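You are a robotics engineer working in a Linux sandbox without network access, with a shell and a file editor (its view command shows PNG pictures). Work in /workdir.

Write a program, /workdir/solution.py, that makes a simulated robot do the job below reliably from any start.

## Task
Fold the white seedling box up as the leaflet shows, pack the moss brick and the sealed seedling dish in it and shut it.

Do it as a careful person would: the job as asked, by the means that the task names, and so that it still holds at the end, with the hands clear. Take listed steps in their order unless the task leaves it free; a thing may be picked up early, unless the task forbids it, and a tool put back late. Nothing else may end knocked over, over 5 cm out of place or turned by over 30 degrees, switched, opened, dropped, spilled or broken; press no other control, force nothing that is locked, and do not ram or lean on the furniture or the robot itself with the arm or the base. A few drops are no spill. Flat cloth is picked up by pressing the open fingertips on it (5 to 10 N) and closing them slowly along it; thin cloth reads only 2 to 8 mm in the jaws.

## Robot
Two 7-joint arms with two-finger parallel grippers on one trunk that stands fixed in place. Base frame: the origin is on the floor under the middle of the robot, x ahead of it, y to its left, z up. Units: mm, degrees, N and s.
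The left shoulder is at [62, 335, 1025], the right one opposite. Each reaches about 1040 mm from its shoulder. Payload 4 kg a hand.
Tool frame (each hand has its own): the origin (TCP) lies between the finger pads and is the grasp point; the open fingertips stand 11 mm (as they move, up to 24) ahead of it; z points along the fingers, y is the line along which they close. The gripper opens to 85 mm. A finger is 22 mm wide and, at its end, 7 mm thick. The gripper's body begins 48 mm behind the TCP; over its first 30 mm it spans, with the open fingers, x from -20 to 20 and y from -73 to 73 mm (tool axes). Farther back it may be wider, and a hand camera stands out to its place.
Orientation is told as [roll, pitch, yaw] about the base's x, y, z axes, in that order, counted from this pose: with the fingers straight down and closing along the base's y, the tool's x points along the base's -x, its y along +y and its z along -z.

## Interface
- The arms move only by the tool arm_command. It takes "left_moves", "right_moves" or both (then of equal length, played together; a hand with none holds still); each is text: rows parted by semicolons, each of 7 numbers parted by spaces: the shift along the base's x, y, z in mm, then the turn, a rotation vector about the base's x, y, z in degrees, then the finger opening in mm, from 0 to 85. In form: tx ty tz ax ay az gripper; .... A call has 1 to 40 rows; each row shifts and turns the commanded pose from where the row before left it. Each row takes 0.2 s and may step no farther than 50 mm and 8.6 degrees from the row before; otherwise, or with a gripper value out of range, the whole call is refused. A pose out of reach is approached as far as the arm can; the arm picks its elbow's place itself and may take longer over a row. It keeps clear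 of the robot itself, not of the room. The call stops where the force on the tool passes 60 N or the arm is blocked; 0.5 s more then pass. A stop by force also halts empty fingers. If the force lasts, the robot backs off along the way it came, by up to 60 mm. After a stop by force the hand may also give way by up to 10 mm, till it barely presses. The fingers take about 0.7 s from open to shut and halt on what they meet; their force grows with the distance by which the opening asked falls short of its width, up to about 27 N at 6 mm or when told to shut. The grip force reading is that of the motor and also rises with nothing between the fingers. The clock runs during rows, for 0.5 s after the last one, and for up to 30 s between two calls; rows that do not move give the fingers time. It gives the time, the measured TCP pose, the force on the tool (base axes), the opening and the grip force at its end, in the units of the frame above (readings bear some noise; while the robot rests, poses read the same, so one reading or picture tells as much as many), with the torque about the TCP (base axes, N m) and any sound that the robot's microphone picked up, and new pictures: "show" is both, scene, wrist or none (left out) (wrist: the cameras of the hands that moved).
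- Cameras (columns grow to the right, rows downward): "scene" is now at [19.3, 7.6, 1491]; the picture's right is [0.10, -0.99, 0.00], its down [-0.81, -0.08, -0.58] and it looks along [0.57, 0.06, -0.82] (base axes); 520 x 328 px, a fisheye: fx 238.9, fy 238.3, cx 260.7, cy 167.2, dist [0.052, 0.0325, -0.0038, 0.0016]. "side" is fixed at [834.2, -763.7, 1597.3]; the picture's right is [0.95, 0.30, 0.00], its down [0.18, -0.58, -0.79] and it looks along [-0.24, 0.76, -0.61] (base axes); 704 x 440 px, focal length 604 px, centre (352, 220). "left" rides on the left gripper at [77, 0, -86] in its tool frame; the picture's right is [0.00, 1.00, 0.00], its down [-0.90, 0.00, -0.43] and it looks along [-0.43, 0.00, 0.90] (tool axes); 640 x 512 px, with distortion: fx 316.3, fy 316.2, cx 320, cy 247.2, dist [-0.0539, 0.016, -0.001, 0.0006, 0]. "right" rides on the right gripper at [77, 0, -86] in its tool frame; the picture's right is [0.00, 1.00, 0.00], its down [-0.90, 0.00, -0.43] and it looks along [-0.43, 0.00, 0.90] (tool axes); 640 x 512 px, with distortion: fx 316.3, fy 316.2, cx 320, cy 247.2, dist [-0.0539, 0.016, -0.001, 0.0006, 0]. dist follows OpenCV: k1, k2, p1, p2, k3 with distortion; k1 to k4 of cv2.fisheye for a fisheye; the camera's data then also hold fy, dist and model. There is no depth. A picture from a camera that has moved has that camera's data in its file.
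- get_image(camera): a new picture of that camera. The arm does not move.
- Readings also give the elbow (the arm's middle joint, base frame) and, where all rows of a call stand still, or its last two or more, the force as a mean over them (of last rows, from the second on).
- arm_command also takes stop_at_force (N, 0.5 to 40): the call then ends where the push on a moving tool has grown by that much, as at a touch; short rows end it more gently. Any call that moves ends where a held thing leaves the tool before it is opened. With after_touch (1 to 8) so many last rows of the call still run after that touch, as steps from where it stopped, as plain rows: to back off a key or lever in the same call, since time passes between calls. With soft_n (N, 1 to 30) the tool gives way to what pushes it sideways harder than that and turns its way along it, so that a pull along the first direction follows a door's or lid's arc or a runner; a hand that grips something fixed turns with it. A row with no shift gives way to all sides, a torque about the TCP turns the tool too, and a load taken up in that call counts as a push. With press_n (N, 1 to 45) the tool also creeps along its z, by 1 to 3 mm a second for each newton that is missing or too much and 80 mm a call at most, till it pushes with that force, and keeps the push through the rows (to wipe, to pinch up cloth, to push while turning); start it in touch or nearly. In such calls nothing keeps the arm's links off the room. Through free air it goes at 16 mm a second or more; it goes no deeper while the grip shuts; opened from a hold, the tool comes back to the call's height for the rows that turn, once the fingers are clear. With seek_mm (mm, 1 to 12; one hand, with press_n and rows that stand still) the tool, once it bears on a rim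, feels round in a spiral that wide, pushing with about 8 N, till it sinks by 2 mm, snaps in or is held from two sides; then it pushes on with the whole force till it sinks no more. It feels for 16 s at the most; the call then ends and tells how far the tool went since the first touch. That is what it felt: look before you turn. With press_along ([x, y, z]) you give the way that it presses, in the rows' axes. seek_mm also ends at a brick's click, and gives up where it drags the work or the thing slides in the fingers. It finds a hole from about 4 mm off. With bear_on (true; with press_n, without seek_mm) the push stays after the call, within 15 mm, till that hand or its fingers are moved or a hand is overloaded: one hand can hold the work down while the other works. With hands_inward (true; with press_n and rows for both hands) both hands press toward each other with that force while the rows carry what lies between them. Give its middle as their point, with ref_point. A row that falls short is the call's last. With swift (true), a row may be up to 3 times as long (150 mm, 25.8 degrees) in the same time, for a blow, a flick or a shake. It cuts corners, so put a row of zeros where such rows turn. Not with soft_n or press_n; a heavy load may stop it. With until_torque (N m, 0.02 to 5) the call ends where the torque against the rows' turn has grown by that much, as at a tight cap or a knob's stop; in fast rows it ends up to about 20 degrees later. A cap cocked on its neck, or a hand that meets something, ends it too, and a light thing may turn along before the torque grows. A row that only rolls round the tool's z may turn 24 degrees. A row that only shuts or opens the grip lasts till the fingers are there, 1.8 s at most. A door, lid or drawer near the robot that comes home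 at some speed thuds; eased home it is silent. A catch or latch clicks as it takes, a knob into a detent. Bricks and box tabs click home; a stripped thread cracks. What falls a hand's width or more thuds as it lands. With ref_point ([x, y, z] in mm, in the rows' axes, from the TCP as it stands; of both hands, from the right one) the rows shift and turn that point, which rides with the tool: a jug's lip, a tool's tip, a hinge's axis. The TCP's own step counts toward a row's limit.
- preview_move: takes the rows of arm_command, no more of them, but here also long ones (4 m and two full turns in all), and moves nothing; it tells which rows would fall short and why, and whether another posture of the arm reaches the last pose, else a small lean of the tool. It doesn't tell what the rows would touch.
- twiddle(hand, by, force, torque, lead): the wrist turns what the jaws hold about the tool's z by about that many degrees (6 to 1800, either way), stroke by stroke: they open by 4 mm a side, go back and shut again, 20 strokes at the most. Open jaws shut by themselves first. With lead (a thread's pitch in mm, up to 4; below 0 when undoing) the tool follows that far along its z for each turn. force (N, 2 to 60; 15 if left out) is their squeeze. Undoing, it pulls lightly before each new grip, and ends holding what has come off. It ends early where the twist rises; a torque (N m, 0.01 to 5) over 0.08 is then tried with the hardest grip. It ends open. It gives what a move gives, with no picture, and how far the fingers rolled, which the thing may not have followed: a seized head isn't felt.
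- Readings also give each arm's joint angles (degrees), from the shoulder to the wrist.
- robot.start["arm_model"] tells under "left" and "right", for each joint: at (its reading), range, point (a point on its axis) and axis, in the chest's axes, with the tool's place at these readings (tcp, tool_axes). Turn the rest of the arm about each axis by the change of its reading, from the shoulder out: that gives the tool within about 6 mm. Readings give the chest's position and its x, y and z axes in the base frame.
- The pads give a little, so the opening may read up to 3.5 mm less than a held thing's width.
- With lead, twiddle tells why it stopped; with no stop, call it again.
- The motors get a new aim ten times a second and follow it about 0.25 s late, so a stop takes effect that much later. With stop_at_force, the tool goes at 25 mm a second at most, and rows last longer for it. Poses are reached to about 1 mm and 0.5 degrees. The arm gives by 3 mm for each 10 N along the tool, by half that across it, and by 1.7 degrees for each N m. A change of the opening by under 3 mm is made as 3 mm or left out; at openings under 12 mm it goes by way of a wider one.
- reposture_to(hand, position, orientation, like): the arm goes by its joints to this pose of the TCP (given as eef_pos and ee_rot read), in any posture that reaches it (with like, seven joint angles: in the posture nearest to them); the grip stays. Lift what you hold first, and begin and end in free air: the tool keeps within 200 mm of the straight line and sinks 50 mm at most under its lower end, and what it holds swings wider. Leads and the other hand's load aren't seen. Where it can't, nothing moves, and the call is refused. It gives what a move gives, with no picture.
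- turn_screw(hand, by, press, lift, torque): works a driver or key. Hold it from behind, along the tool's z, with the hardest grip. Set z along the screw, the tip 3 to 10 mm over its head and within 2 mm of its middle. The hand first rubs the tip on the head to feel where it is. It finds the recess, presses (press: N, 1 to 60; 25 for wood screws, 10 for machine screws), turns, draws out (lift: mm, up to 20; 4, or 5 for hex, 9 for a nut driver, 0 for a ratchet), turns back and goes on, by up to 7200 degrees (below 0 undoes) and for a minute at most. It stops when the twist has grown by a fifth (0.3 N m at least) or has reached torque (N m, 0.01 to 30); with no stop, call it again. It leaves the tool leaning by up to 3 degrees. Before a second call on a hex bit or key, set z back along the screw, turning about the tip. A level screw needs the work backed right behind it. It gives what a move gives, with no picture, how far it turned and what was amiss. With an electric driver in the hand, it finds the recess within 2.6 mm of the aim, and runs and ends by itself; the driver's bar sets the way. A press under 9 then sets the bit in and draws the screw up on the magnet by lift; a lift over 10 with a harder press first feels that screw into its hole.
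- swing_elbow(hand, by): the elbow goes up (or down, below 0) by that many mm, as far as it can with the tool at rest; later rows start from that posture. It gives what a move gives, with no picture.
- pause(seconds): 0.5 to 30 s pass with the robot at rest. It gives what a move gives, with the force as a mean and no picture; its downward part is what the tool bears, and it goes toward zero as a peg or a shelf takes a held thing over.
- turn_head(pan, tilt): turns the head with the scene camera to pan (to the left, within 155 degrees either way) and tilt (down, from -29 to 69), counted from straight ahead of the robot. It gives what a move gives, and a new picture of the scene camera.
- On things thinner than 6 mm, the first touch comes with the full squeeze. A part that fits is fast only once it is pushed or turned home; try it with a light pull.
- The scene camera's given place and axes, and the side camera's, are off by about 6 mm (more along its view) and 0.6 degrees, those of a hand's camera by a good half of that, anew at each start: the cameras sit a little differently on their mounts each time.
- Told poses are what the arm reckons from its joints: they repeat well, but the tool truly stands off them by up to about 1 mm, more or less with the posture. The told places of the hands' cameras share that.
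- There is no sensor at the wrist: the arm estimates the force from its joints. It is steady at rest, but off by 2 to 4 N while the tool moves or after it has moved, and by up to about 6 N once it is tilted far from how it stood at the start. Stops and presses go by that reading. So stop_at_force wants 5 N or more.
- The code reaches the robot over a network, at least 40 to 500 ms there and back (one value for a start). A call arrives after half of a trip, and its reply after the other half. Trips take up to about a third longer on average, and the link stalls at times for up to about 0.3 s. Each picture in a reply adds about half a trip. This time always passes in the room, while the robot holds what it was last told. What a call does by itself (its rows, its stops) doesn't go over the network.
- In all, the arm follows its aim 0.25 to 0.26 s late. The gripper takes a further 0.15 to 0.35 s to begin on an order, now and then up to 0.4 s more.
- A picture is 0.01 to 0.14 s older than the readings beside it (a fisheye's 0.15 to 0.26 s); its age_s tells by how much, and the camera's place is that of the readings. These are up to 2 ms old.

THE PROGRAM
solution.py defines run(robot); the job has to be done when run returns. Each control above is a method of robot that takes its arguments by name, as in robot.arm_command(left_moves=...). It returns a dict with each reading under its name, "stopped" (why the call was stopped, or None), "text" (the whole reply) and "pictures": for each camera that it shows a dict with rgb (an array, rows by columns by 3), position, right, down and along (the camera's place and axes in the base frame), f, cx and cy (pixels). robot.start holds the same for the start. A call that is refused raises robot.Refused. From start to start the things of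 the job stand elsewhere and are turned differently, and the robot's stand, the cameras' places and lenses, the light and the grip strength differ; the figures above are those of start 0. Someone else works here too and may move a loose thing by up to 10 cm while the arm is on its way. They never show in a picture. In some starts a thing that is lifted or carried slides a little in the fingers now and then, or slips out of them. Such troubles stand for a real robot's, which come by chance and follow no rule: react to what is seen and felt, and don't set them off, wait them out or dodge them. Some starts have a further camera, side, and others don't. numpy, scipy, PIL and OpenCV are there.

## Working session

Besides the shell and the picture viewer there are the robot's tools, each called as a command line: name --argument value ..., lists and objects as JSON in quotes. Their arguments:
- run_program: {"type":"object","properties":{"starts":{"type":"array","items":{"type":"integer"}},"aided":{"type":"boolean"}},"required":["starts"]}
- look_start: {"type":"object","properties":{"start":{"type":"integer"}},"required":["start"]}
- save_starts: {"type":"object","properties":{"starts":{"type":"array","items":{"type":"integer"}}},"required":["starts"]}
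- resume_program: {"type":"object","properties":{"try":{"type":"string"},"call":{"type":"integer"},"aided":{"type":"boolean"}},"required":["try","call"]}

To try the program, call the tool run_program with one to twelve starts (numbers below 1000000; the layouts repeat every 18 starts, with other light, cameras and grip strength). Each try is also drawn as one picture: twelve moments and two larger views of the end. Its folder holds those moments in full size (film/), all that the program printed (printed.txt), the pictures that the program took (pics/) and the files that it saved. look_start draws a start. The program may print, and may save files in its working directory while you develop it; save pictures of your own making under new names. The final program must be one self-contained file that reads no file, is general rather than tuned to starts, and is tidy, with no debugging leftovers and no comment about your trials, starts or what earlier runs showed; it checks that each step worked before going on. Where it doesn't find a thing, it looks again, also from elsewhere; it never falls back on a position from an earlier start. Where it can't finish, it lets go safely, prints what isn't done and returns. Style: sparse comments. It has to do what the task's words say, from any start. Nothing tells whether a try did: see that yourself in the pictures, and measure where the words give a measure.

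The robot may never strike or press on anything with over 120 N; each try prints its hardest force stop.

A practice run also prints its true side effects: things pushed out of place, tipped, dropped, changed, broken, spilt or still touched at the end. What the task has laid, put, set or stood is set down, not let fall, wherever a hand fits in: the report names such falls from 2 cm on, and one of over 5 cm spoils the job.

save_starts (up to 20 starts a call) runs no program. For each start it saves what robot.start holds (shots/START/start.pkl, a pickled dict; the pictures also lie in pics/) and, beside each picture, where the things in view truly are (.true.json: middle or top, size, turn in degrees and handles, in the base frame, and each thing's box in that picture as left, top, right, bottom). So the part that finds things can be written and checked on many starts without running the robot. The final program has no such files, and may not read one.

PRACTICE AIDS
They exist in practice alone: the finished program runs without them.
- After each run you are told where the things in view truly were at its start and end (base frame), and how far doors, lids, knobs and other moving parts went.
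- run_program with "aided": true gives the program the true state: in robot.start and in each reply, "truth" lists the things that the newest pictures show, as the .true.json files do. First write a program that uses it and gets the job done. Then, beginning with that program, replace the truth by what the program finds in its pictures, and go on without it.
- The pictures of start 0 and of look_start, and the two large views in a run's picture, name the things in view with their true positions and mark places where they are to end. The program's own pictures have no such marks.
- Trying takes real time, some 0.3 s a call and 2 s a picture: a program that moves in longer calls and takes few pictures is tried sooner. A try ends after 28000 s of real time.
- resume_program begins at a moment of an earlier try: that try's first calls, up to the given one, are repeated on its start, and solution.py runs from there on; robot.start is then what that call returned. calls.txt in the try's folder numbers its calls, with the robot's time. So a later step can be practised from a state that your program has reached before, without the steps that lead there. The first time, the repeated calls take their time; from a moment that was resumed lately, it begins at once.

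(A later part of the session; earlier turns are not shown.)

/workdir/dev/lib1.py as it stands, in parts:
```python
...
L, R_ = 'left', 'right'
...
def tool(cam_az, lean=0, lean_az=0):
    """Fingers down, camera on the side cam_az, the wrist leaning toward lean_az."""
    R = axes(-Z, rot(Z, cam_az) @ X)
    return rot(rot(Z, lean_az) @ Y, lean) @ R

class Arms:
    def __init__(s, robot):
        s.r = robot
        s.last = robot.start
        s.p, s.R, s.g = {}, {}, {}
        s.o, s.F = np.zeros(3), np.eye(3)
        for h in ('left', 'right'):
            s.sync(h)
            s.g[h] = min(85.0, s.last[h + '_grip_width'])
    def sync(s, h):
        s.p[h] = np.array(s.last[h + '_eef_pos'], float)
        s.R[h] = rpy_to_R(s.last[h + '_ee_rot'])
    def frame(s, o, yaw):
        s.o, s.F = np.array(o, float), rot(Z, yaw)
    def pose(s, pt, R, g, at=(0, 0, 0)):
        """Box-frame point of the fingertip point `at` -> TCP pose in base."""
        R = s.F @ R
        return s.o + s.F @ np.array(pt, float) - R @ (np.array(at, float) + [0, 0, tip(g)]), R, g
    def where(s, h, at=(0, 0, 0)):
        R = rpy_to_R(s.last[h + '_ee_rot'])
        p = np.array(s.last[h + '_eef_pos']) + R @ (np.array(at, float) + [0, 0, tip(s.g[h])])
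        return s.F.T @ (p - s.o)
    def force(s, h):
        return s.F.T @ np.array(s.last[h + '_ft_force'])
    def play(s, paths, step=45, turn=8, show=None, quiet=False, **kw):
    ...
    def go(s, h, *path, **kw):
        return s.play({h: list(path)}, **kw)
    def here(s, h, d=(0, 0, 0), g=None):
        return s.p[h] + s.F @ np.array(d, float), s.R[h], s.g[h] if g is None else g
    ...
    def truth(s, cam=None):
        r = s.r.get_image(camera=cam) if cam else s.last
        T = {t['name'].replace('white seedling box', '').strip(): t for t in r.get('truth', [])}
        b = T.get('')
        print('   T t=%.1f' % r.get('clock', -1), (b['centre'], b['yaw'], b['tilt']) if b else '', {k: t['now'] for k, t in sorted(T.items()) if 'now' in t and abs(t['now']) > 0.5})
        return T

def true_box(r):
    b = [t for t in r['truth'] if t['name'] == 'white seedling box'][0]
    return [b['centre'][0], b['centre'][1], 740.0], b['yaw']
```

View /workdir/pics/m.png

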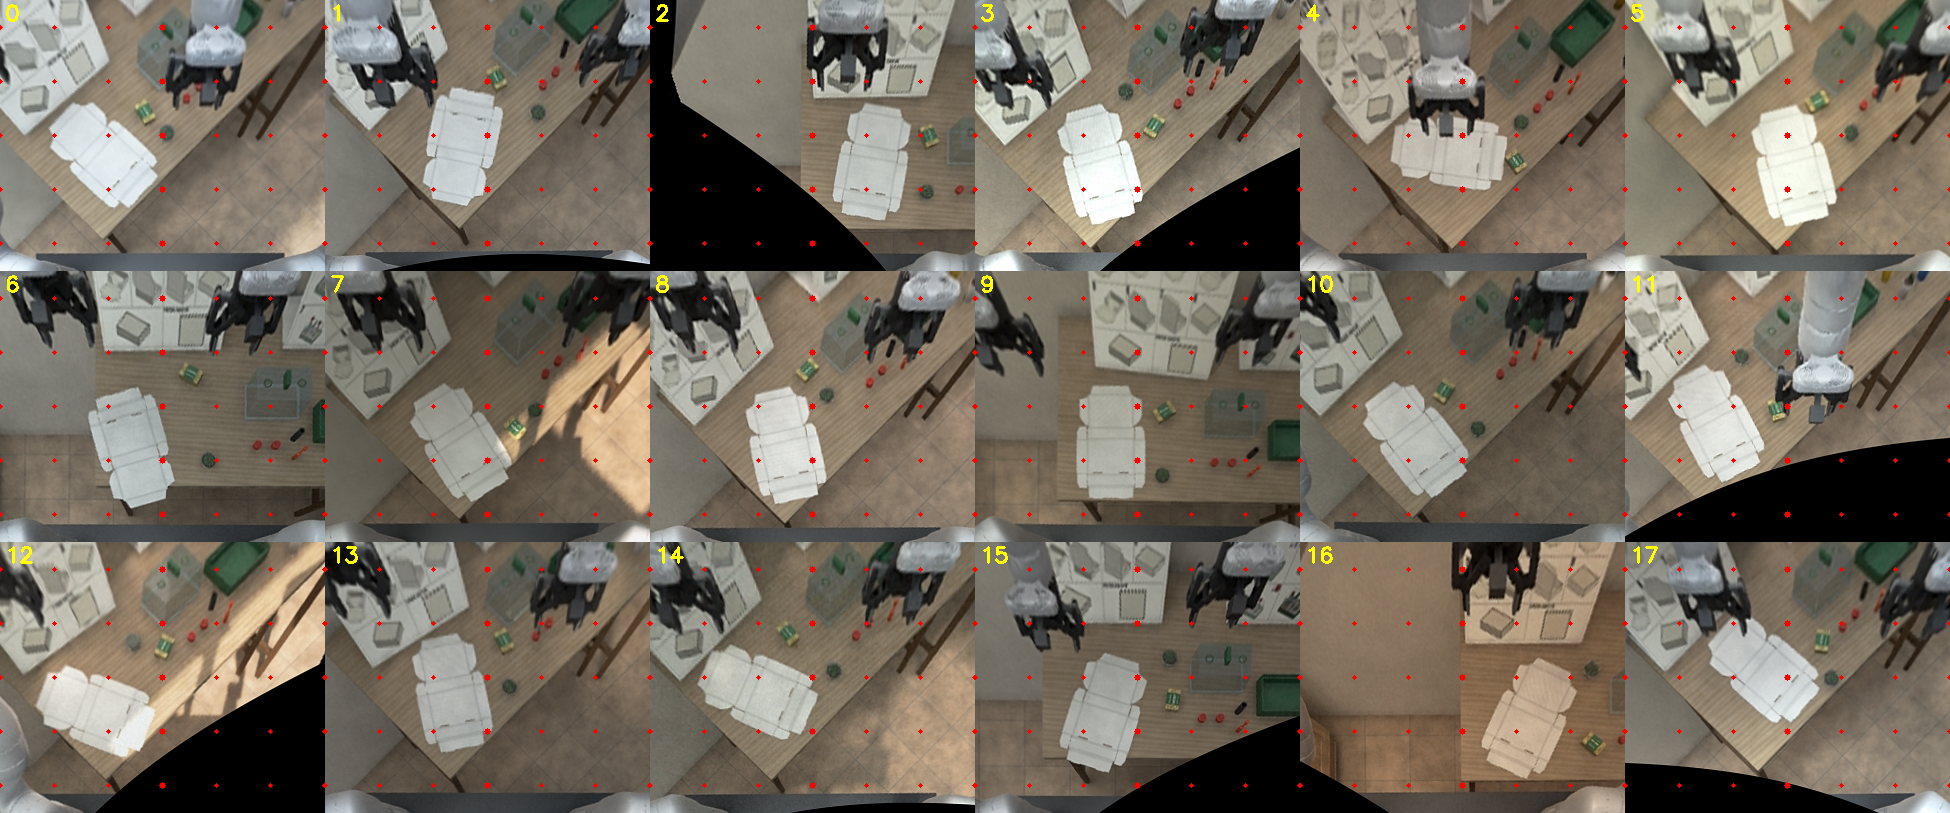

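```bash
cd /workdir; cat >> dev/lib1.py <<'E'

def nominal(h):
    return 1 if h == R_ else -1
E
cat dev/lib1.py > solution.py; cat >> solution.py <<'E'

def run(robot):
    A = Arms(robot)
    A.frame([478, 129, 740], -78)
    A.g[L] = 60
    RR = tool(180, 15, 0)
    for e in (-1, 1):
        P = lambda u, v, z=18: A.pose([u, e * v, z], RR, 0)
        A.go(R_, A.here(R_, [10, 0, 60]), P(125, 97, 70), P(125, 97), quiet=True)
        for u, v in [(90, 97), (65, 90), (52, 65), (52, 45), (62, 32), (76, 30), (88, 30), (96, 30)]:
            A.go(R_, P(u, v), quiet=True)
            print(A.where(R_), A.force(R_), end='')
            A.truth('side')
        A.go(R_, P(62, 30), P(45, 40), P(45, 40, 70), P(100, 0, 90), quiet=True, show='wrist')
        A.truth('side')
E
tail -3 runs/012_start13/calls.txt
```

```text
34 47.9 s get_image
35 78.5 s pause
36 78.6 s get_image
```

resume_program --try "runs/012_start13" --call 34 --aided true

```text
start 13: the program ran to its end; ended at 72 s after 38 calls; force stops 0; side effects: seedling box is still touched; picture: runs/013_start13/film.png
truly, at the start (base frame, mm): white seedling box middle [478.0, 129.0, 741.0], turned -78.0 degrees; moss brick middle [712.0, -54.0, 748.0], turned 27.0 degrees; white seedling box inside top [479.0, 129.0, 743.0], turned -78.0 degrees; sealed seedling dish middle [546.0, -74.0, 748.0], turned 115.0 degrees; white seedling box right side middle [500.0, 24.0, 741.0], turned to 0.0 degrees (shut 90.0, open 0.0); red vent plug middle [728.0, -170.0, 750.0], turned 135.0 degrees; white seedling box right front ear middle [413.0, 6.0, 741.0], turned to -0.0 degrees (shut 90.0, open 0.0); white seedling box left side middle [456.0, 234.0, 741.0], turned to 0.0 degrees (shut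 90.0, open 0.0); white seedling box right back ear middle [584.0, 42.0, 741.0], turned to 0.0 degrees (shut 90.0, open 0.0); white seedling box left back ear middle [541.0, 251.0, 741.0], turned to 0.0 degrees (shut 90.0, open 0.0); white seedling box left front ear middle [369.0, 216.0, 741.0], turned to -0.0 degrees (shut 90.0, open 0.0); white seedling box back wall middle [563.0, 147.0, 741.0], turned to -0.0 degrees (shut 90.0, open 0.0); red vent plug middle [774.0, -216.0, 750.0], turned 135.0 degrees; white seedling box left lid wing middle [626.0, 259.0, 741.0], turned to 0.0 degrees (shut 90.0, open 0.0); white seedling box front wall middle [392.0, 111.0, 741.0], turned to -0.0 degrees (shut 90.0, open 0.0); white seedling box right lid wing middle [666.0, 69.0, 741.0], turned to 0.0 degrees (shut 90.0, open 0.0)
truly, at the end (base frame, mm): white seedling box middle [478.0, 129.0, 741.0], turned -78.0 degrees; moss brick middle [712.0, -54.0, 748.0], turned 27.0 degrees; white seedling box inside top [480.0, 129.0, 743.0], turned -78.0 degrees; sealed seedling dish middle [546.0, -74.0, 748.0], turned 115.0 degrees; white seedling box left side middle [456.0, 234.0, 742.0], turned to 0.1 degrees (shut 90.0, open 0.0); white seedling box right side middle [498.0, 30.0, 756.0], turned to 43.1 degrees (shut 90.0, open 0.0); white seedling box left back ear middle [541.0, 251.0, 742.0], turned to 0.1 degrees (shut 90.0, open 0.0); white seedling box left front ear middle [369.0, 216.0, 742.0], turned to 0.0 degrees (shut 90.0, open 0.0); white seedling box right back ear middle [555.0, 58.0, 772.0], turned to 95.1 degrees (shut 90.0, open 0.0); white seedling box right front ear middle [435.0, 34.0, 774.0], turned to 95.5 degrees (shut 90.0, open 0.0); white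 seedling box front wall middle [392.0, 111.0, 742.0], turned to 0.0 degrees (shut 90.0, open 0.0); white seedling box back wall middle [563.0, 147.0, 741.0], turned to 0.1 degrees (shut 90.0, open 0.0); white seedling box wall top middle [369.0, 106.0, 742.0], turned to -0.0 degrees (shut 90.0, open 0.0); white seedling box inner wall middle [346.0, 102.0, 742.0], turned to -0.0 degrees (shut 90.0, open 0.0); white seedling box left lid wing middle [626.0, 259.0, 742.0], turned to 0.0 degrees (shut 90.0, open 0.0); white seedling box lid middle [644.0, 163.0, 742.0], turned to -0.1 degrees (shut 90.0, open 0.0)
truly, parts that move: white seedling box right side turns from 90 (shut) to 0 (open) degrees: 0 at the start, 0 to 137.4 on the way, 43.1 at the end; white seedling box right front ear turns from 90 (shut) to 0 (open) degrees: -0 at the start, -4.8 to 172 on the way, 95.5 at the end; white seedling box left side turns from 90 (shut) to 0 (open) degrees: 0 at the start, 0 to 0.1 on the way, 0.1 at the end; white seedling box right back ear turns from 90 (shut) to 0 (open) degrees: 0 at the start, -4.8 to 172 on the way, 95.1 at the end; white seedling box left back ear turns from 90 (shut) to 0 (open) degrees: 0 at the start, 0 to 0.1 on the way, 0.1 at the end; white seedling box left front ear turns from 90 (shut) to 0 (open) degrees: -0 at the start, -0 to -0 on the way, 0 at the end; white seedling box back wall turns from 90 (shut) to 0 (open) degrees: -0 at the start, -0 to 0.1 on the way, 0.1 at the end; white seedling box left lid wing turns from 90 (shut) to 0 (open) degrees: 0 at the start, 0 to 0 on the way, 0 at the end
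1}
[ 65.1 -90.   19. ] [ 4.2 -0.9  1.1]   T t=-1.0 ([478.0, 129.0, 741.0], -78.0, 0) {'right back ear': -1.0, 'right front ear': 65.2, 'right side': 86.7}
[ 52.4 -64.   18.3] [ 2.4 -2.3  3.4]   T t=-1.0 ([478.0, 129.0, 741.0], -78.0, 0) {'right back ear': -1.0, 'right front ear': 117.7, 'right side': 79.9}
[ 52.9 -44.6  17.9] [ 0.9 -1.1  2. ]   T t=-1.0 ([478.0, 129.0, 741.0], -78.0, 0) {'right back ear': -1.0, 'right front ear': 138.6, 'right side': 72.6}
[ 63.2 -30.8  18.5] [ 0.1 -0.5  0.6]   T t=-1.0 ([478.0, 129.0, 741.0], -78.0, 0) {'right back ear': -1.0, 'right front ear': 158.2, 'right side': 66.6}
[ 76.2 -29.7  18.1] [ 0.1 -1.1  0.3]   T t=-1.0 ([478.0, 129.0, 741.0], -78.0, 0) {'right back ear': -0.9, 'right front ear': 172.0, 'right side': 59.1}
[ 87.1 -29.7  19. ] [-2.2 -2.1  1.8]   T t=-1.0 ([478.0, 129.0, 741.0], -78.0, 0) {'right back ear': -0.9, 'right front ear': 172.0, 'right side': 30.3}
[ 97.3 -29.1  18.4] [ 0.6 -1.4  2.2]   T t=-1.0 ([478.0, 129.0, 741.0], -78.0, 0) {'right back ear': -0.9, 'right front ear': 172.0, 'right side': 18.7}
   T t=-1.0 ([478.0, 129.0, 741.0], -78.0, 0) {'right back ear': -0.9, 'right front ear': 95.6, 'right side': 43.7}
[92.7 98.4 17.2] [ 4.4 -1.4  0.8]   T t=-1.0 ([478.0, 129.0, 741.0], -78.0, 0) {'right back ear': 23.6, 'right front ear': 95.6, 'right side': 74.0}
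[66.1 90.9 17.7] [ 1.4 -0.9  0.3]   T t=-1.0 ([478.0, 129.0, 741.0], -78.0, 0) {'right back ear': 65.9, 'right front ear': 95.6, 'right side': 75.1}
[53.2 66.2 18.7] [1.1 0.5 0.9]   T t=-1.0 ([478.0, 129.0, 741.0], -78.0, 0) {'right back ear': 108.8, 'right front ear': 95.5, 'right side': 66.9}
[52.7 45.9 18.3] [ 0.6  0.5 -0.1]   T t=-1.0 ([478.0, 129.0, 741.0], -78.0, 0) {'right back ear': 132.9, 'right front ear': 95.5, 'right side': 60.1}
[62.4 32.7 18.1] [ 0.7  1.3 -0.4]   T t=-1.0 ([478.0, 129.0, 741.0], -78.0, 0) {'right back ear': 153.7, 'right front ear': 95.5, 'right side': 54.1}
[76.5 30.8 18.6] [-0.3 -0.8  1.2]   T t=-1.0 ([478.0, 129.0, 741.0], -78.0, 0) {'right back ear': 169.7, 'right front ear': 95.5, 'right side': 52.7}
[88.2 30.6 18.6] [-0.8 -1.2  1. ]   T t=-1.0 ([478.0, 129.0, 741.0], -78.0, 0) {'right back ear': 172.0, 'right front ear': 95.5, 'right side': 29.6}
[96.2 31.  18.3] [-0.8  0.8  1.9]   T t=-1.0 ([478.0, 129.0, 741.0], -78.0, 0) {'right back ear': 172.0, 'right front ear': 95.5, 'right side': 20.4}
   T t=-1.0 ([478.0, 129.0, 741.0], -78.0, 0) {'right back ear': 95.1, 'right front ear': 95.5, 'right side': 43.1}
```

```bash
cd /workdir; cat > dev/steps1.py <<'E'

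SG = {R_: 1, L: -1}
OTHER = {R_: L, L: R_}
def hand(h, az=0, lean=0, toward=0):
    return tool(az, lean, toward) if h == R_ else tool(180 - az, lean, 180 - toward)
def cs(deg):
    return np.cos(np.radians(deg)), np.sin(np.radians(deg))

def hold(A, h, u, v, lean=22, g=50, n=25):
    R = hand(h, 0, lean)
    A.go(h, A.pose([u, v, 75], R, g, (11, 0, 0)), A.pose([u, v, 6], R, g, (11, 0, 0)), quiet=True)
    A.go(h, A.here(h), A.here(h), A.here(h), press_n=n, press_along=[0, 0, -1], bear_on=True)

def unhold(A, h, dz=75):
    A.go(h, A.here(h, [0, 0, 15]), A.here(h, [0, 0, dz]), quiet=True)
    A.sync(h)

def park(A, h):
    A.go(h, A.pose([SG[h] * 150, 0, 90], hand(h), 0), quiet=True)

def side(A, h):
    s = SG[h]
    at = (-11, 0, 0)
    P = lambda u, z, lean=0: A.pose([s * u, 0, z], hand(h, 0, lean), 0, at)
    A.go(h, P(135, 70), P(132, 8), P(131, -2), quiet=True)
    d = 8.5
    A.go(h, P(127.5 - d, -2), quiet=True)
    print(A.where(h, at), A.force(h))
    A.go(h, *[P(86.5 + (41 - d) * cs(t)[0], (41 - d) * cs(t)[1]) for t in (12, 24, 36, 48)], quiet=True)
    print(A.where(h, at), A.force(h), end=''); A.truth('side')
    def on(t):
        c, n = cs(t)
        if t <= 90:
            return P(86.5 + (41 - 3 * c) * c + 1.5 * n, 41 * n - 11, max(0, t - 50) / 4)
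        return P(86.5 + 29 * c + 1.5 * n, 1.5 + 29 * n - 1.5 * c, (t - 50) / 4)
    A.go(h, P(135, 24), P(135, 2), *[on(t) for t in range(20, 141, 10)], quiet=True)
    print(A.where(h, at), A.force(h), end=''); A.truth('side')
    A.go(h, on(120), on(100), on(80), P(125, 35, 15), P(125, 70, 15), quiet=True)
    A.truth('side')

def ears(A, h):
    s = SG[h]
    for e in (-1, 1):
        P = lambda u, v, z=18: A.pose([s * u, e * v, z], hand(h, 0, 15), 0)
        A.go(h, P(125, 97, 70), P(125, 97), *[P(u, v) for u, v in [(90, 97), (65, 90), (52, 65), (52, 45), (62, 32), (71, 30)]], quiet=True)
        A.truth('side')
        A.go(h, P(60, 30), P(50, 30, 30), P(50, 30, 75), quiet=True)
        A.truth('side')

def tray1(A):
    A.play({h: [A.pose([SG[h] * 170, -20, 220], hand(h, az), 0) for az in (270, 180, 90, 0)] for h in SG})
    print(A.last['left_joint angles'], A.last['right_joint angles'])
    for h in (R_, L):
        park(A, h)
        hold(A, OTHER[h], -SG[h] * 35, 0)
        side(A, h)
        print(A.last['left_joint angles'], A.last['right_joint angles'])
        park(A, h)
        unhold(A, OTHER[h])
    for h in (R_, L):
        park(A, h)
        hold(A, OTHER[h], -SG[h] * 45, 0, 25, 20)
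        ears(A, h)
        park(A, h)
        unhold(A, OTHER[h])
    park(A, R_)
E
cat dev/lib1.py dev/steps1.py > solution.py; cat >> solution.py <<'E'

def run(robot):
    A = Arms(robot)
    A.frame(*true_box(robot.start))
    tray1(A)
    robot.get_image(camera='scene')
E
```

```text
(no output)
```

run_program --starts '[13]' --aided true

```text
start 13: the program ran to its end; ended at 77 s after 55 calls; force stops 0; side effects: none; picture: runs/014_start13/film.png
truly, at the start (base frame, mm): white seedling box middle [478.0, 129.0, 741.0], turned -78.0 degrees; moss brick middle [712.0, -54.0, 748.0], turned 27.0 degrees; white seedling box inside top [479.0, 129.0, 743.0], turned -78.0 degrees; sealed seedling dish middle [546.0, -74.0, 748.0], turned 115.0 degrees; white seedling box right side middle [500.0, 24.0, 741.0], turned to 0.0 degrees (shut 90.0, open 0.0); red vent plug middle [728.0, -170.0, 750.0], turned 135.0 degrees; white seedling box right front ear middle [413.0, 6.0, 741.0], turned to -0.0 degrees (shut 90.0, open 0.0); white seedling box left side middle [456.0, 234.0, 741.0], turned to 0.0 degrees (shut 90.0, open 0.0); white seedling box right back ear middle [584.0, 42.0, 741.0], turned to 0.0 degrees (shut 90.0, open 0.0); white seedling box left back ear middle [541.0, 251.0, 741.0], turned to 0.0 degrees (shut 90.0, open 0.0); white seedling box left front ear middle [369.0, 216.0, 741.0], turned to -0.0 degrees (shut 90.0, open 0.0); white seedling box back wall middle [563.0, 147.0, 741.0], turned to -0.0 degrees (shut 90.0, open 0.0); red vent plug middle [774.0, -216.0, 750.0], turned 135.0 degrees; white seedling box left lid wing middle [626.0, 259.0, 741.0], turned to 0.0 degrees (shut 90.0, open 0.0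); white seedling box front wall middle [392.0, 111.0, 741.0], turned to -0.0 degrees (shut 90.0, open 0.0); white seedling box right lid wing middle [666.0, 69.0, 741.0], turned to 0.0 degrees (shut 90.0, open 0.0)
truly, at the end (base frame, mm): white seedling box middle [484.0, 121.0, 741.0], turned -76.0 degrees; moss brick middle [712.0, -54.0, 748.0], turned 27.0 degrees; white seedling box inside top [485.0, 121.0, 743.0], turned -76.0 degrees; sealed seedling dish middle [546.0, -74.0, 748.0], turned 115.0 degrees; white seedling box right side middle [506.0, 28.0, 760.0], turned to 64.0 degrees (shut 90.0, open 0.0); white seedling box left side middle [458.0, 225.0, 743.0], turned to 2.9 degrees (shut 90.0, open 0.0); white seedling box right front ear middle [434.0, 34.0, 771.0], turned to 77.6 degrees (shut 90.0, open 0.0); white seedling box right back ear middle [566.0, 64.0, 770.0], turned to 81.0 degrees (shut 90.0, open 0.0); white seedling box left back ear middle [543.0, 245.0, 743.0], turned to 0.5 degrees (shut 90.0, open 0.0); white seedling box left front ear middle [372.0, 204.0, 743.0], turned to 0.3 degrees (shut 90.0, open 0.0); white seedling box front wall middle [399.0, 100.0, 742.0], turned to 0.7 degrees (shut 90.0, open 0.0); white seedling box back wall middle [568.0, 141.0, 742.0], turned to 0.0 degrees (shut 90.0, open 0.0); white seedling box wall top middle [376.0, 95.0, 742.0], turned to 0.0 degrees (shut 90.0, open 0.0); white seedling box left lid wing middle [628.0, 256.0, 742.0], turned to -0.0 degrees (shut 90.0, open 0.0); white seedling box right lid wing middle [674.0, 67.0, 742.0], turned to 0.0 degrees (shut 90.0, open 0.0); white seedling box inner wall middle [353.0, 89.0, 742.0], turned to -0.0 degrees (shut 90.0, open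 0.0)
truly, parts that move: white seedling box right side turns from 90 (shut) to 0 (open) degrees: 0 at the start, 0 to 136.4 on the way, 64 at the end; white seedling box right front ear turns from 90 (shut) to 0 (open) degrees: -0 at the start, -3.3 to 151.6 on the way, 77.6 at the end; white seedling box left side turns from 90 (shut) to 0 (open) degrees: 0 at the start, 0 to 2.9 on the way, 2.9 at the end; white seedling box right back ear turns from 90 (shut) to 0 (open) degrees: 0 at the start, -3.3 to 158.3 on the way, 81 at the end; white seedling box left back ear turns from 90 (shut) to 0 (open) degrees: 0 at the start, 0 to 0.5 on the way, 0.5 at the end; white seedling box left front ear turns from 90 (shut) to 0 (open) degrees: -0 at the start, -0 to 0.3 on the way, 0.3 at the end; white seedling box back wall turns from 90 (shut) to 0 (open) degrees: -0 at the start, -0 to 0.2 on the way, 0 at the end; white seedling box left lid wing turns from 90 (shut) to 0 (open) degrees: 0 at the start, 0 to 0 on the way, -0 at the end
and): the held thing left the tool; the comman 
right t 30.1 tip [26.   1.4  6.1] err [ 1.3  1.4 -4.1] F [ 6.  -6.8 21. ] g 51.6  
[-130.9    0.3   -0.2] [-17.6   0.2   8.4]
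[-96.   -0.1  22.6] [-0.1 -0.1 -1.2]   T t=-1.0 ([483.0, 119.0, 741.0], -77.0, 0) {'front wall': 0.7, 'left side': 2.9, 'right back ear': -0.9, 'right front ear': -0.9, 'right side': 69.1}
[-66.   -0.7  21.5] [-0.3 -0.   0.2]   T t=-1.0 ([483.0, 120.0, 741.0], -76.0, 0) {'front wall': 0.7, 'left side': 2.9, 'right back ear': -0.9, 'right front ear': -0.9, 'right side': 69.1}
   T t=-1.0 ([483.0, 120.0, 741.0], -76.0, 0) {'front wall': 0.7, 'left side': 2.9, 'right back ear': -0.9, 'right front ear': -0.9, 'right side': 69.1}
[-0.6, 28.8, 2.7, 118.4, -29.3, 34.1, -74.3] [35.0, 52.5, 1.4, 84.6, -35.4, 38.8, -85.3]
right t 42.6 tip [26.4  0.2 48.7] err [  0.4  -1.2 -32.4] F [ 1.2  0.5 -0.3] g 52.8 stopped in row 3 (right hand): the held thing left the tool; the comma 
left t 46.9 tip [-35.6   0.8   6.9] err [-0.7  0.9 -3.8] F [-2.3 -2.3 24.5] g 21.2  
   T t=-1.0 ([483.0, 120.0, 741.0], -76.0, 0) {'front wall': 0.7, 'left side': 2.9, 'right back ear': -0.9, 'right front ear': 151.6, 'right side': 64.5}
   T t=-1.0 ([483.0, 120.0, 741.0], -76.0, 0) {'front wall': 0.7, 'left side': 2.9, 'right back ear': -0.9, 'right front ear': 77.7, 'right side': 64.2}
   T t=-1.0 ([483.0, 120.0, 741.0], -76.0, 0) {'front wall': 0.7, 'left side': 2.9, 'right back ear': 158.3, 'right front ear': 77.6, 'right side': 64.0}
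   T t=-1.0 ([483.0, 120.0, 741.0], -76.0, 0) {'front wall': 0.7, 'left side': 2.9, 'right back ear': 81.2, 'right front ear': 77.6, 'right side': 64.0}
right t 63.4 tip [34.9  1.6  6.7] err [-0.1  1.5 -4. ] F [ 4.9 -6.1 20.3] g 21.2  
   T t=-1.0 ([483.0, 121.0, 741.0], -76.0, 0) {'front wall': 0.7, 'left side': 2.9, 'right back ear': 81.0, 'right front ear': 77.6, 'right side': 64.0}
   T t=-1.0 ([484.0, 121.0, 741.0], -76.0, 0) {'front wall': 0.7, 'left side': 2.9, 'right back ear': 81.0, 'right front ear': 77.6, 'right side': 64.0}
   T t=-1.0 ([484.0, 121.0, 741.0], -76.0, 0) {'front wall': 0.7, 'left side': 2.9, 'right back ear': 81.0, 'right front ear': 77.6, 'right side': 64.0}
   T t=-1.0 ([484.0, 121.0, 741.0], -76.0, 0) {'front wall': 0.7, 'left side': 2.9, 'right back ear': 81.0, 'right front ear': 77.6, 'right side': 64.0}
right t 75.2 tip [35.2  1.  37.2] err [  0.4  -0.6 -44.5] F [ 2.4 -1.1  0.5] g 19.6 stopped in row 3 (right hand): the held thing left the tool; the comma
```

```bash
cd /workdir; head -c 1700 runs/014_start13/printed.txt | cut -c1-200
```

```text
right t 8.4 tip [169.7 -19.8 220.4] err [-0.2  0.1  0.4] F [ 1.6 -0.7  0.8] g 0.0  
left t 8.4 tip [-170.4  -20.5  220.4] err [-0.4 -0.5  0.4] F [ 1.1  0.7 -0.2] g 0.0  
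[16.5, 11.5, 12.8, 105.8, -2.8, 63.0, -104.7] [46.1, 32.0, 21.7, 75.9, -11.8, 74.1, -102.2]
left t 13.3 tip [-24.7  -0.5   6.1] err [ 0.1 -0.5 -4.1] F [-1.1 -4.4 23.5] g 50.8  
[127.1   0.7  -0.4] [13.1 -2.8  6.6]
[115.5   1.3  23.2] [19.4 -1.1  6.3]   T t=-1.0 ([477.0, 134.0, 741.0], -78.0, 0) {'right side': 34.9}
[61.2  0.2 22.3] [ 8.3 -2.   5. ]   T t=-1.0 ([477.0, 134.0, 741.0], -78.0, 0) {'right back ear': -3.3, 'right front ear': -3.3, 'right side': 136.4}
   T t=-1.0 ([478.0, 134.0, 741.0], -78.0, 0) {'right back ear': -1.0, 'right front ear': -0.9, 'right side': 69.4}
[0.1, 41.5, -10.5, 117.1, -44.4, 19.7, -67.8] [32.9, 42.9, 7.7, 88.2, -27.2, 48.3, -87.1]
left t 25.5 tip [-25.1  -0.5  31.9] err [ -0.4  -0.  -49.2] F [ 0.8 -1.1 -0.8] g 59.6 stopped in row 2 (left hand): the held thing left the tool; the comman 
right t 30.1 tip [26.   1.4  6.1] err [ 1.3  1.4 -4.1] F [ 6.  -6.8 21. ] g 51.6  
[-130.9    0.3   -0.2] [-17.6   0.2   8.4]
[-96.   -0.1  22.6] [-0.1 -0.1 -1.2]   T t=-1.0 ([483.0, 119.0, 741.0], -77.0, 0) {'front wall': 0.7, 'left side': 2.9, 'right back ear': -0.9, 'right front ear': -0.9, 'right side': 69.1}
[-66.   -0.7  21.5] [-0.3 -0.   0.2]   T t=-1.0 ([483.0, 120.0, 741.0], -76.0, 0) {'front wall': 0.7, 'left side': 2.9, 'right back ear': -0.9, 'right front ear': -0.9, 'right side': 69.1}
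   T t=-1.0 ([483.0, 120.0, 741.0], -76.0, 0) {'front wall': 0.7, 'left side': 2.9, 'right back ear': -0.9, 'right front ear': -0.9, 'right side': 69.1}
[-0.6, 28.8, 2.7, 118.4, -29.3, 34.1, -74.
```

View /workdir/runs/014_start13/film.png

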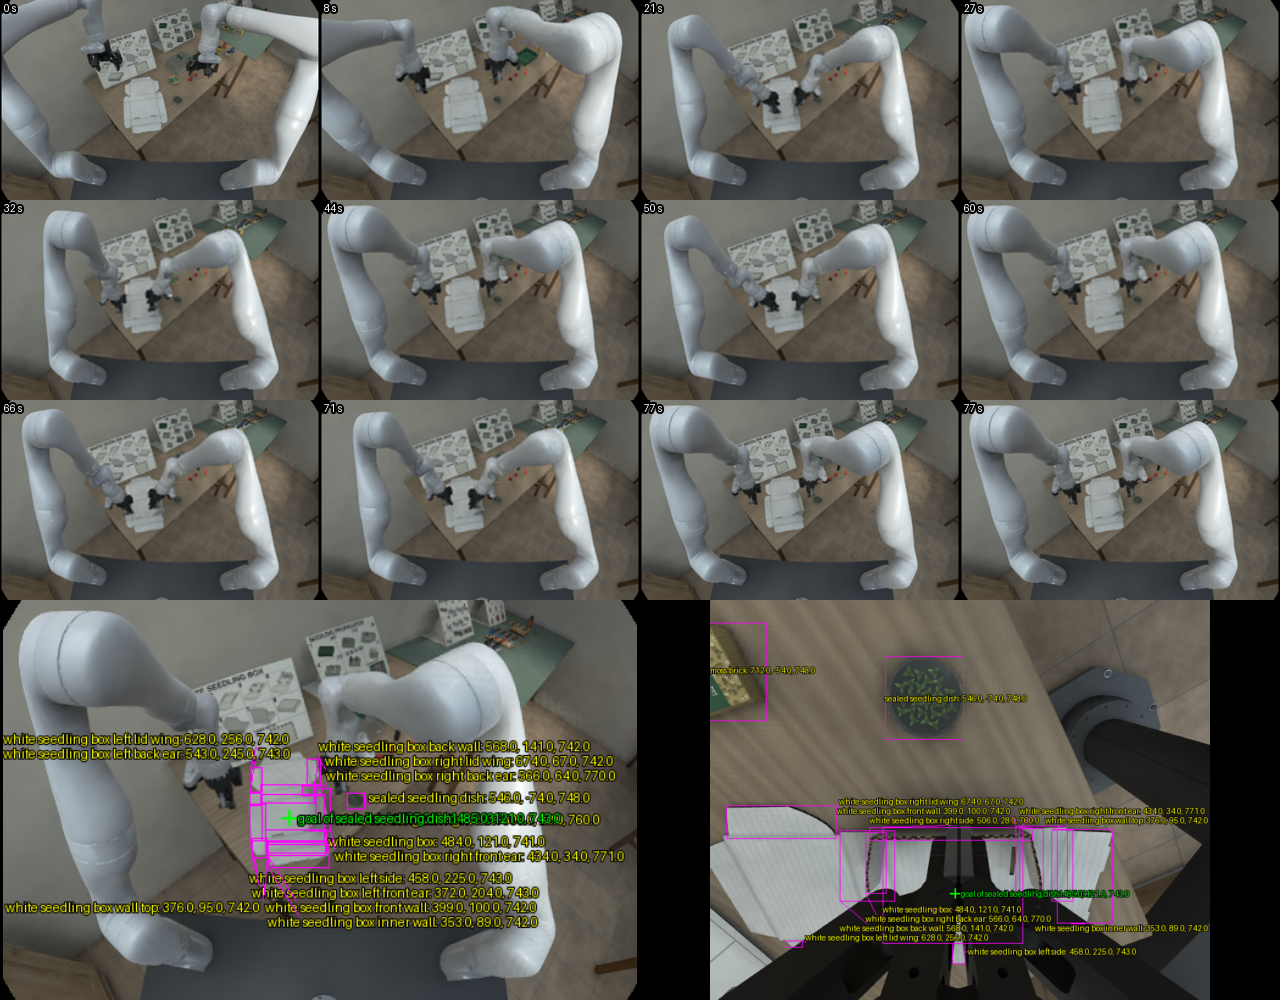

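```bash
cd /workdir; python3 - <<'E'
s=open('dev/steps1.py').read()
s=s.replace("""def hold(A, h, u, v, lean=22, g=50, n=25):""","""def locate(A):
    r = A.r.get_image(camera='side')
    T = {t['name'].replace('white seedling box', '').strip(): t for t in r['truth']}
    o, yaw = true_box(r)
    A.frame(o, yaw)

def hold(A, h, u, v, lean=22, g=50, n=36):""")
s=s.replace("A.go(h, A.here(h, [0, 0, 15]), A.here(h, [0, 0, dz]), quiet=True)","A.go(h, A.here(h, [0, 0, 15], A.g[h] + 8), A.here(h, [0, 0, dz], A.g[h] + 8), quiet=True)")
s=s.replace("""    d = 8.5
    A.go(h, P(127.5 - d, -2), quiet=True)
    print(A.where(h, at), A.force(h))
    A.go(h, *[P(86.5 + (41 - d) * cs(t)[0], (41 - d) * cs(t)[1]) for t in (12, 24, 36, 48)], quiet=True)
""","""    al = list(A.F @ [-s, 0, 0])
    path = [P(131, -2)] * 6 + [P(90 + 41 * cs(t)[0], 41 * cs(t)[1]) for t in (8, 16, 24, 32, 40)]
    A.go(h, *path, press_n=15, press_along=al)
""")
s=s.replace("""    A.go(h, P(135, 24), P(135, 2), *[on""","""    A.go(h, P(140, 24), quiet=True); A.sync(h)
    A.truth('side')
    A.go(h, P(135, 2), *[on""")
s=s.replace("""        park(A, h)
        hold(""","""        park(A, h)
        locate(A)
        hold(""")
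s=s.replace("        print(A.last['left_joint angles'], A.last['right_joint angles'])\n        park","        park")
s=s.replace("(71, 30)]], quiet=True)\n        A.truth('side')","(74, 30)]], quiet=True)")
open('dev/steps1.py','w').write(s)
s=open('dev/lib1.py').read()
s=s.replace("{k: t['now'] for k, t in sorted(T.items()) if 'now' in t and abs(t['now']) > 0.5})","' '.join('%s %.0f' % (SHORT[k], t['now']) for k, t in sorted(T.items()) if 'now' in t and abs(t['now']) > 1.5))")
s=s.replace("print('   T t=%.1f' % r.get('clock', -1), ","print('   T', ")
s=s.replace("class Arms:","""SHORT = {'back wall': 'BACK', 'front wall': 'FRONT', 'inner wall': 'INNER', 'wall top': 'TOP', 'lid': 'LID', 'lid flap': 'FLAP', 'left side': 'Ls', 'right side': 'Rs', 'left back ear': 'Lbe', 'right back ear': 'Rbe', 'left front ear': 'Lfe', 'right front ear': 'Rfe', 'left lid wing': 'Lw', 'right lid wing': 'Rw'}
class Arms:""")
open('dev/lib1.py','w').write(s)
E
cat dev/lib1.py dev/steps1.py > solution.py; cat >> solution.py <<'E'

def run(robot):
    A = Arms(robot)
    A.frame(*true_box(robot.start))
    tray1(A)
    robot.get_image(camera='scene')
E
```

```text
(no output)
```

run_program --starts '[13]' --aided true

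```text
start 13: the program ran to its end; ended at 80 s after 57 calls; force stops 0; side effects: none; picture: runs/015_start13/film.png
truly, at the start (base frame, mm): white seedling box middle [478.0, 129.0, 741.0], turned -78.0 degrees; moss brick middle [712.0, -54.0, 748.0], turned 27.0 degrees; white seedling box inside top [479.0, 129.0, 743.0], turned -78.0 degrees; sealed seedling dish middle [546.0, -74.0, 748.0], turned 115.0 degrees; white seedling box right side middle [500.0, 24.0, 741.0], turned to 0.0 degrees (shut 90.0, open 0.0); red vent plug middle [728.0, -170.0, 750.0], turned 135.0 degrees; white seedling box right front ear middle [413.0, 6.0, 741.0], turned to -0.0 degrees (shut 90.0, open 0.0); white seedling box left side middle [456.0, 234.0, 741.0], turned to 0.0 degrees (shut 90.0, open 0.0); white seedling box right back ear middle [584.0, 42.0, 741.0], turned to 0.0 degrees (shut 90.0, open 0.0); white seedling box left back ear middle [541.0, 251.0, 741.0], turned to 0.0 degrees (shut 90.0, open 0.0); white seedling box left front ear middle [369.0, 216.0, 741.0], turned to -0.0 degrees (shut 90.0, open 0.0); white seedling box back wall middle [563.0, 147.0, 741.0], turned to -0.0 degrees (shut 90.0, open 0.0); red vent plug middle [774.0, -216.0, 750.0], turned 135.0 degrees; white seedling box left lid wing middle [626.0, 259.0, 741.0], turned to 0.0 degrees (shut 90.0, open 0.0); white seedling box front wall middle [392.0, 111.0, 741.0], turned to -0.0 degrees (shut 90.0, open 0.0); white seedling box right lid wing middle [666.0, 69.0, 741.0], turned to 0.0 degrees (shut 90.0, open 0.0)
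truly, at the end (base frame, mm): white seedling box middle [480.0, 130.0, 742.0], turned -78.0 degrees; moss brick middle [712.0, -54.0, 748.0], turned 27.0 degrees; white seedling box inside top [482.0, 131.0, 743.0], turned -78.0 degrees; sealed seedling dish middle [546.0, -74.0, 748.0], turned 115.0 degrees; white seedling box left side middle [461.0, 225.0, 760.0], turned to 61.6 degrees (shut 90.0, open 0.0); white seedling box right side middle [500.0, 36.0, 760.0], turned to 61.2 degrees (shut 90.0, open 0.0); white seedling box left back ear middle [529.0, 218.0, 771.0], turned to 85.8 degrees (shut 90.0, open 0.0); white seedling box left front ear middle [402.0, 189.0, 772.0], turned to 85.7 degrees (shut 90.0, open 0.0); white seedling box right front ear middle [434.0, 45.0, 772.0], turned to 91.1 degrees (shut 90.0, open 0.0); white seedling box right back ear middle [559.0, 69.0, 771.0], turned to 86.1 degrees (shut 90.0, open 0.0); white seedling box back wall middle [566.0, 148.0, 742.0], turned to 0.0 degrees (shut 90.0, open 0.0); white seedling box front wall middle [395.0, 113.0, 742.0], turned to 0.0 degrees (shut 90.0, open 0.0); white seedling box left lid wing middle [629.0, 260.0, 742.0], turned to -0.0 degrees (shut 90.0, open 0.0); white seedling box right lid wing middle [668.0, 70.0, 742.0], turned to 0.0 degrees (shut 90.0, open 0.0); white seedling box wall top middle [372.0, 108.0, 742.0], turned to -0.0 degrees (shut 90.0, open 0.0); white seedling box inner wall middle [349.0, 103.0, 742.0], turned to -0.0 degrees (shut 90.0, open 0.0)
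truly, parts that move: white seedling box right side turns from 90 (shut) to 0 (open) degrees: 0 at the start, 0 to 134.1 on the way, 61.2 at the end; white seedling box right front ear turns from 90 (shut) to 0 (open) degrees: -0 at the start, -0.2 to 169.1 on the way, 91.1 at the end; white seedling box left side turns from 90 (shut) to 0 (open) degrees: 0 at the start, 0 to 135.2 on the way, 61.6 at the end; white seedling box right back ear turns from 90 (shut) to 0 (open) degrees: 0 at the start, -0.2 to 168.7 on the way, 86.1 at the end; white seedling box left back ear turns from 90 (shut) to 0 (open) degrees: 0 at the start, -1.5 to 168.2 on the way, 85.8 at the end; white seedling box left front ear turns from 90 (shut) to 0 (open) degrees: -0 at the start, -1.5 to 168.7 on the way, 85.7 at the end; white seedling box back wall turns from 90 (shut) to 0 (open) degrees: -0 at the start, -0 to 0.2 on the way, 0 at the end; white seedling box left lid wing turns from 90 (shut) to 0 (open) degrees: 0 at the start, 0 to 0 on the way, -0 at the end
right t 8.4 tip [169.9 -19.6 220. ] err [-0.1  0.3 -0. ] F [0.9 0.5 1.6] g 0.0  
left t 8.4 tip [-169.7  -20.5  220.3] err [ 0.3 -0.7  0.3] F [ 1.   1.1 -0.5] g 0.0  
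[16.5, 11.4, 12.5, 106.0, -2.6, 62.8, -105.1] [46.1, 32.1, 21.7, 75.8, -11.7, 74.2, -102.2]
left t 13.7 tip [-24.9  -0.3   6. ] err [-0.1 -0.3 -4.1] F [-0.2 -1.7 27.6] g 51.6  
right t 17.9 tip [129.    0.1  26.5] err [-3.8  0.1  0.1] F [13.5 -2.5  3.1] g 0.0  
[118.    0.1  26.3] [13.5 -2.5  3.1]   T ([478.0, 129.0, 741.0], -78.0, 0) Rs 40
   T ([478.0, 129.0, 741.0], -78.0, 0) Rs 15
[66.2  1.4 23.3] [4.4 0.8 4.7]   T ([478.0, 129.0, 741.0], -78.0, 0) Rs 134
   T ([478.0, 129.0, 741.0], -78.0, 0) Rs 68
right t 32.9 tip [24.3  1.   6.1] err [-0.4  1.1 -4.1] F [ 5.6 -5.3 24.2] g 52.4  
left t 37.0 tip [-129.3    0.1   27.1] err [3.5 0.1 0.7] F [-11.5   0.3   2.4] g 0.0  
[-118.3    0.2   26.9] [-11.5   0.3   2.4]   T ([479.0, 130.0, 741.0], -78.0, 0) Ls 41 Rs 68
   T ([479.0, 130.0, 741.0], -78.0, 0) Ls 16 Rs 68
[-66.6   0.5  23.1] [-3.4  0.1  5.4]   T ([479.0, 130.0, 741.0], -78.0, 0) Ls 135 Rs 68
   T ([480.0, 130.0, 741.0], -78.0, 0) Ls 68 Rs 68
left t 50.1 tip [-35.1   1.2   6.8] err [-0.2  1.2 -3.9] F [-1.7 -3.7 32.7] g 21.2  
   T ([480.0, 130.0, 741.0], -78.0, 0) Ls 68 Rfe 92 Rs 61
   T ([480.0, 129.0, 741.0], -78.0, 0) Ls 68 Rbe 87 Rfe 91 Rs 61
right t 66.8 tip [34.8  1.6  6.7] err [-0.1  1.4 -4. ] F [ 5.4 -7.2 23. ] g 21.6  
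   T ([480.0, 130.0, 741.0], -78.0, 0) Lfe 86 Ls 61 Rbe 86 Rfe 91 Rs 61
   T ([481.0, 130.0, 741.0], -78.0, 0) Lbe 87 Lfe 86 Ls 62 Rbe 86 Rfe 91 Rs 61
```

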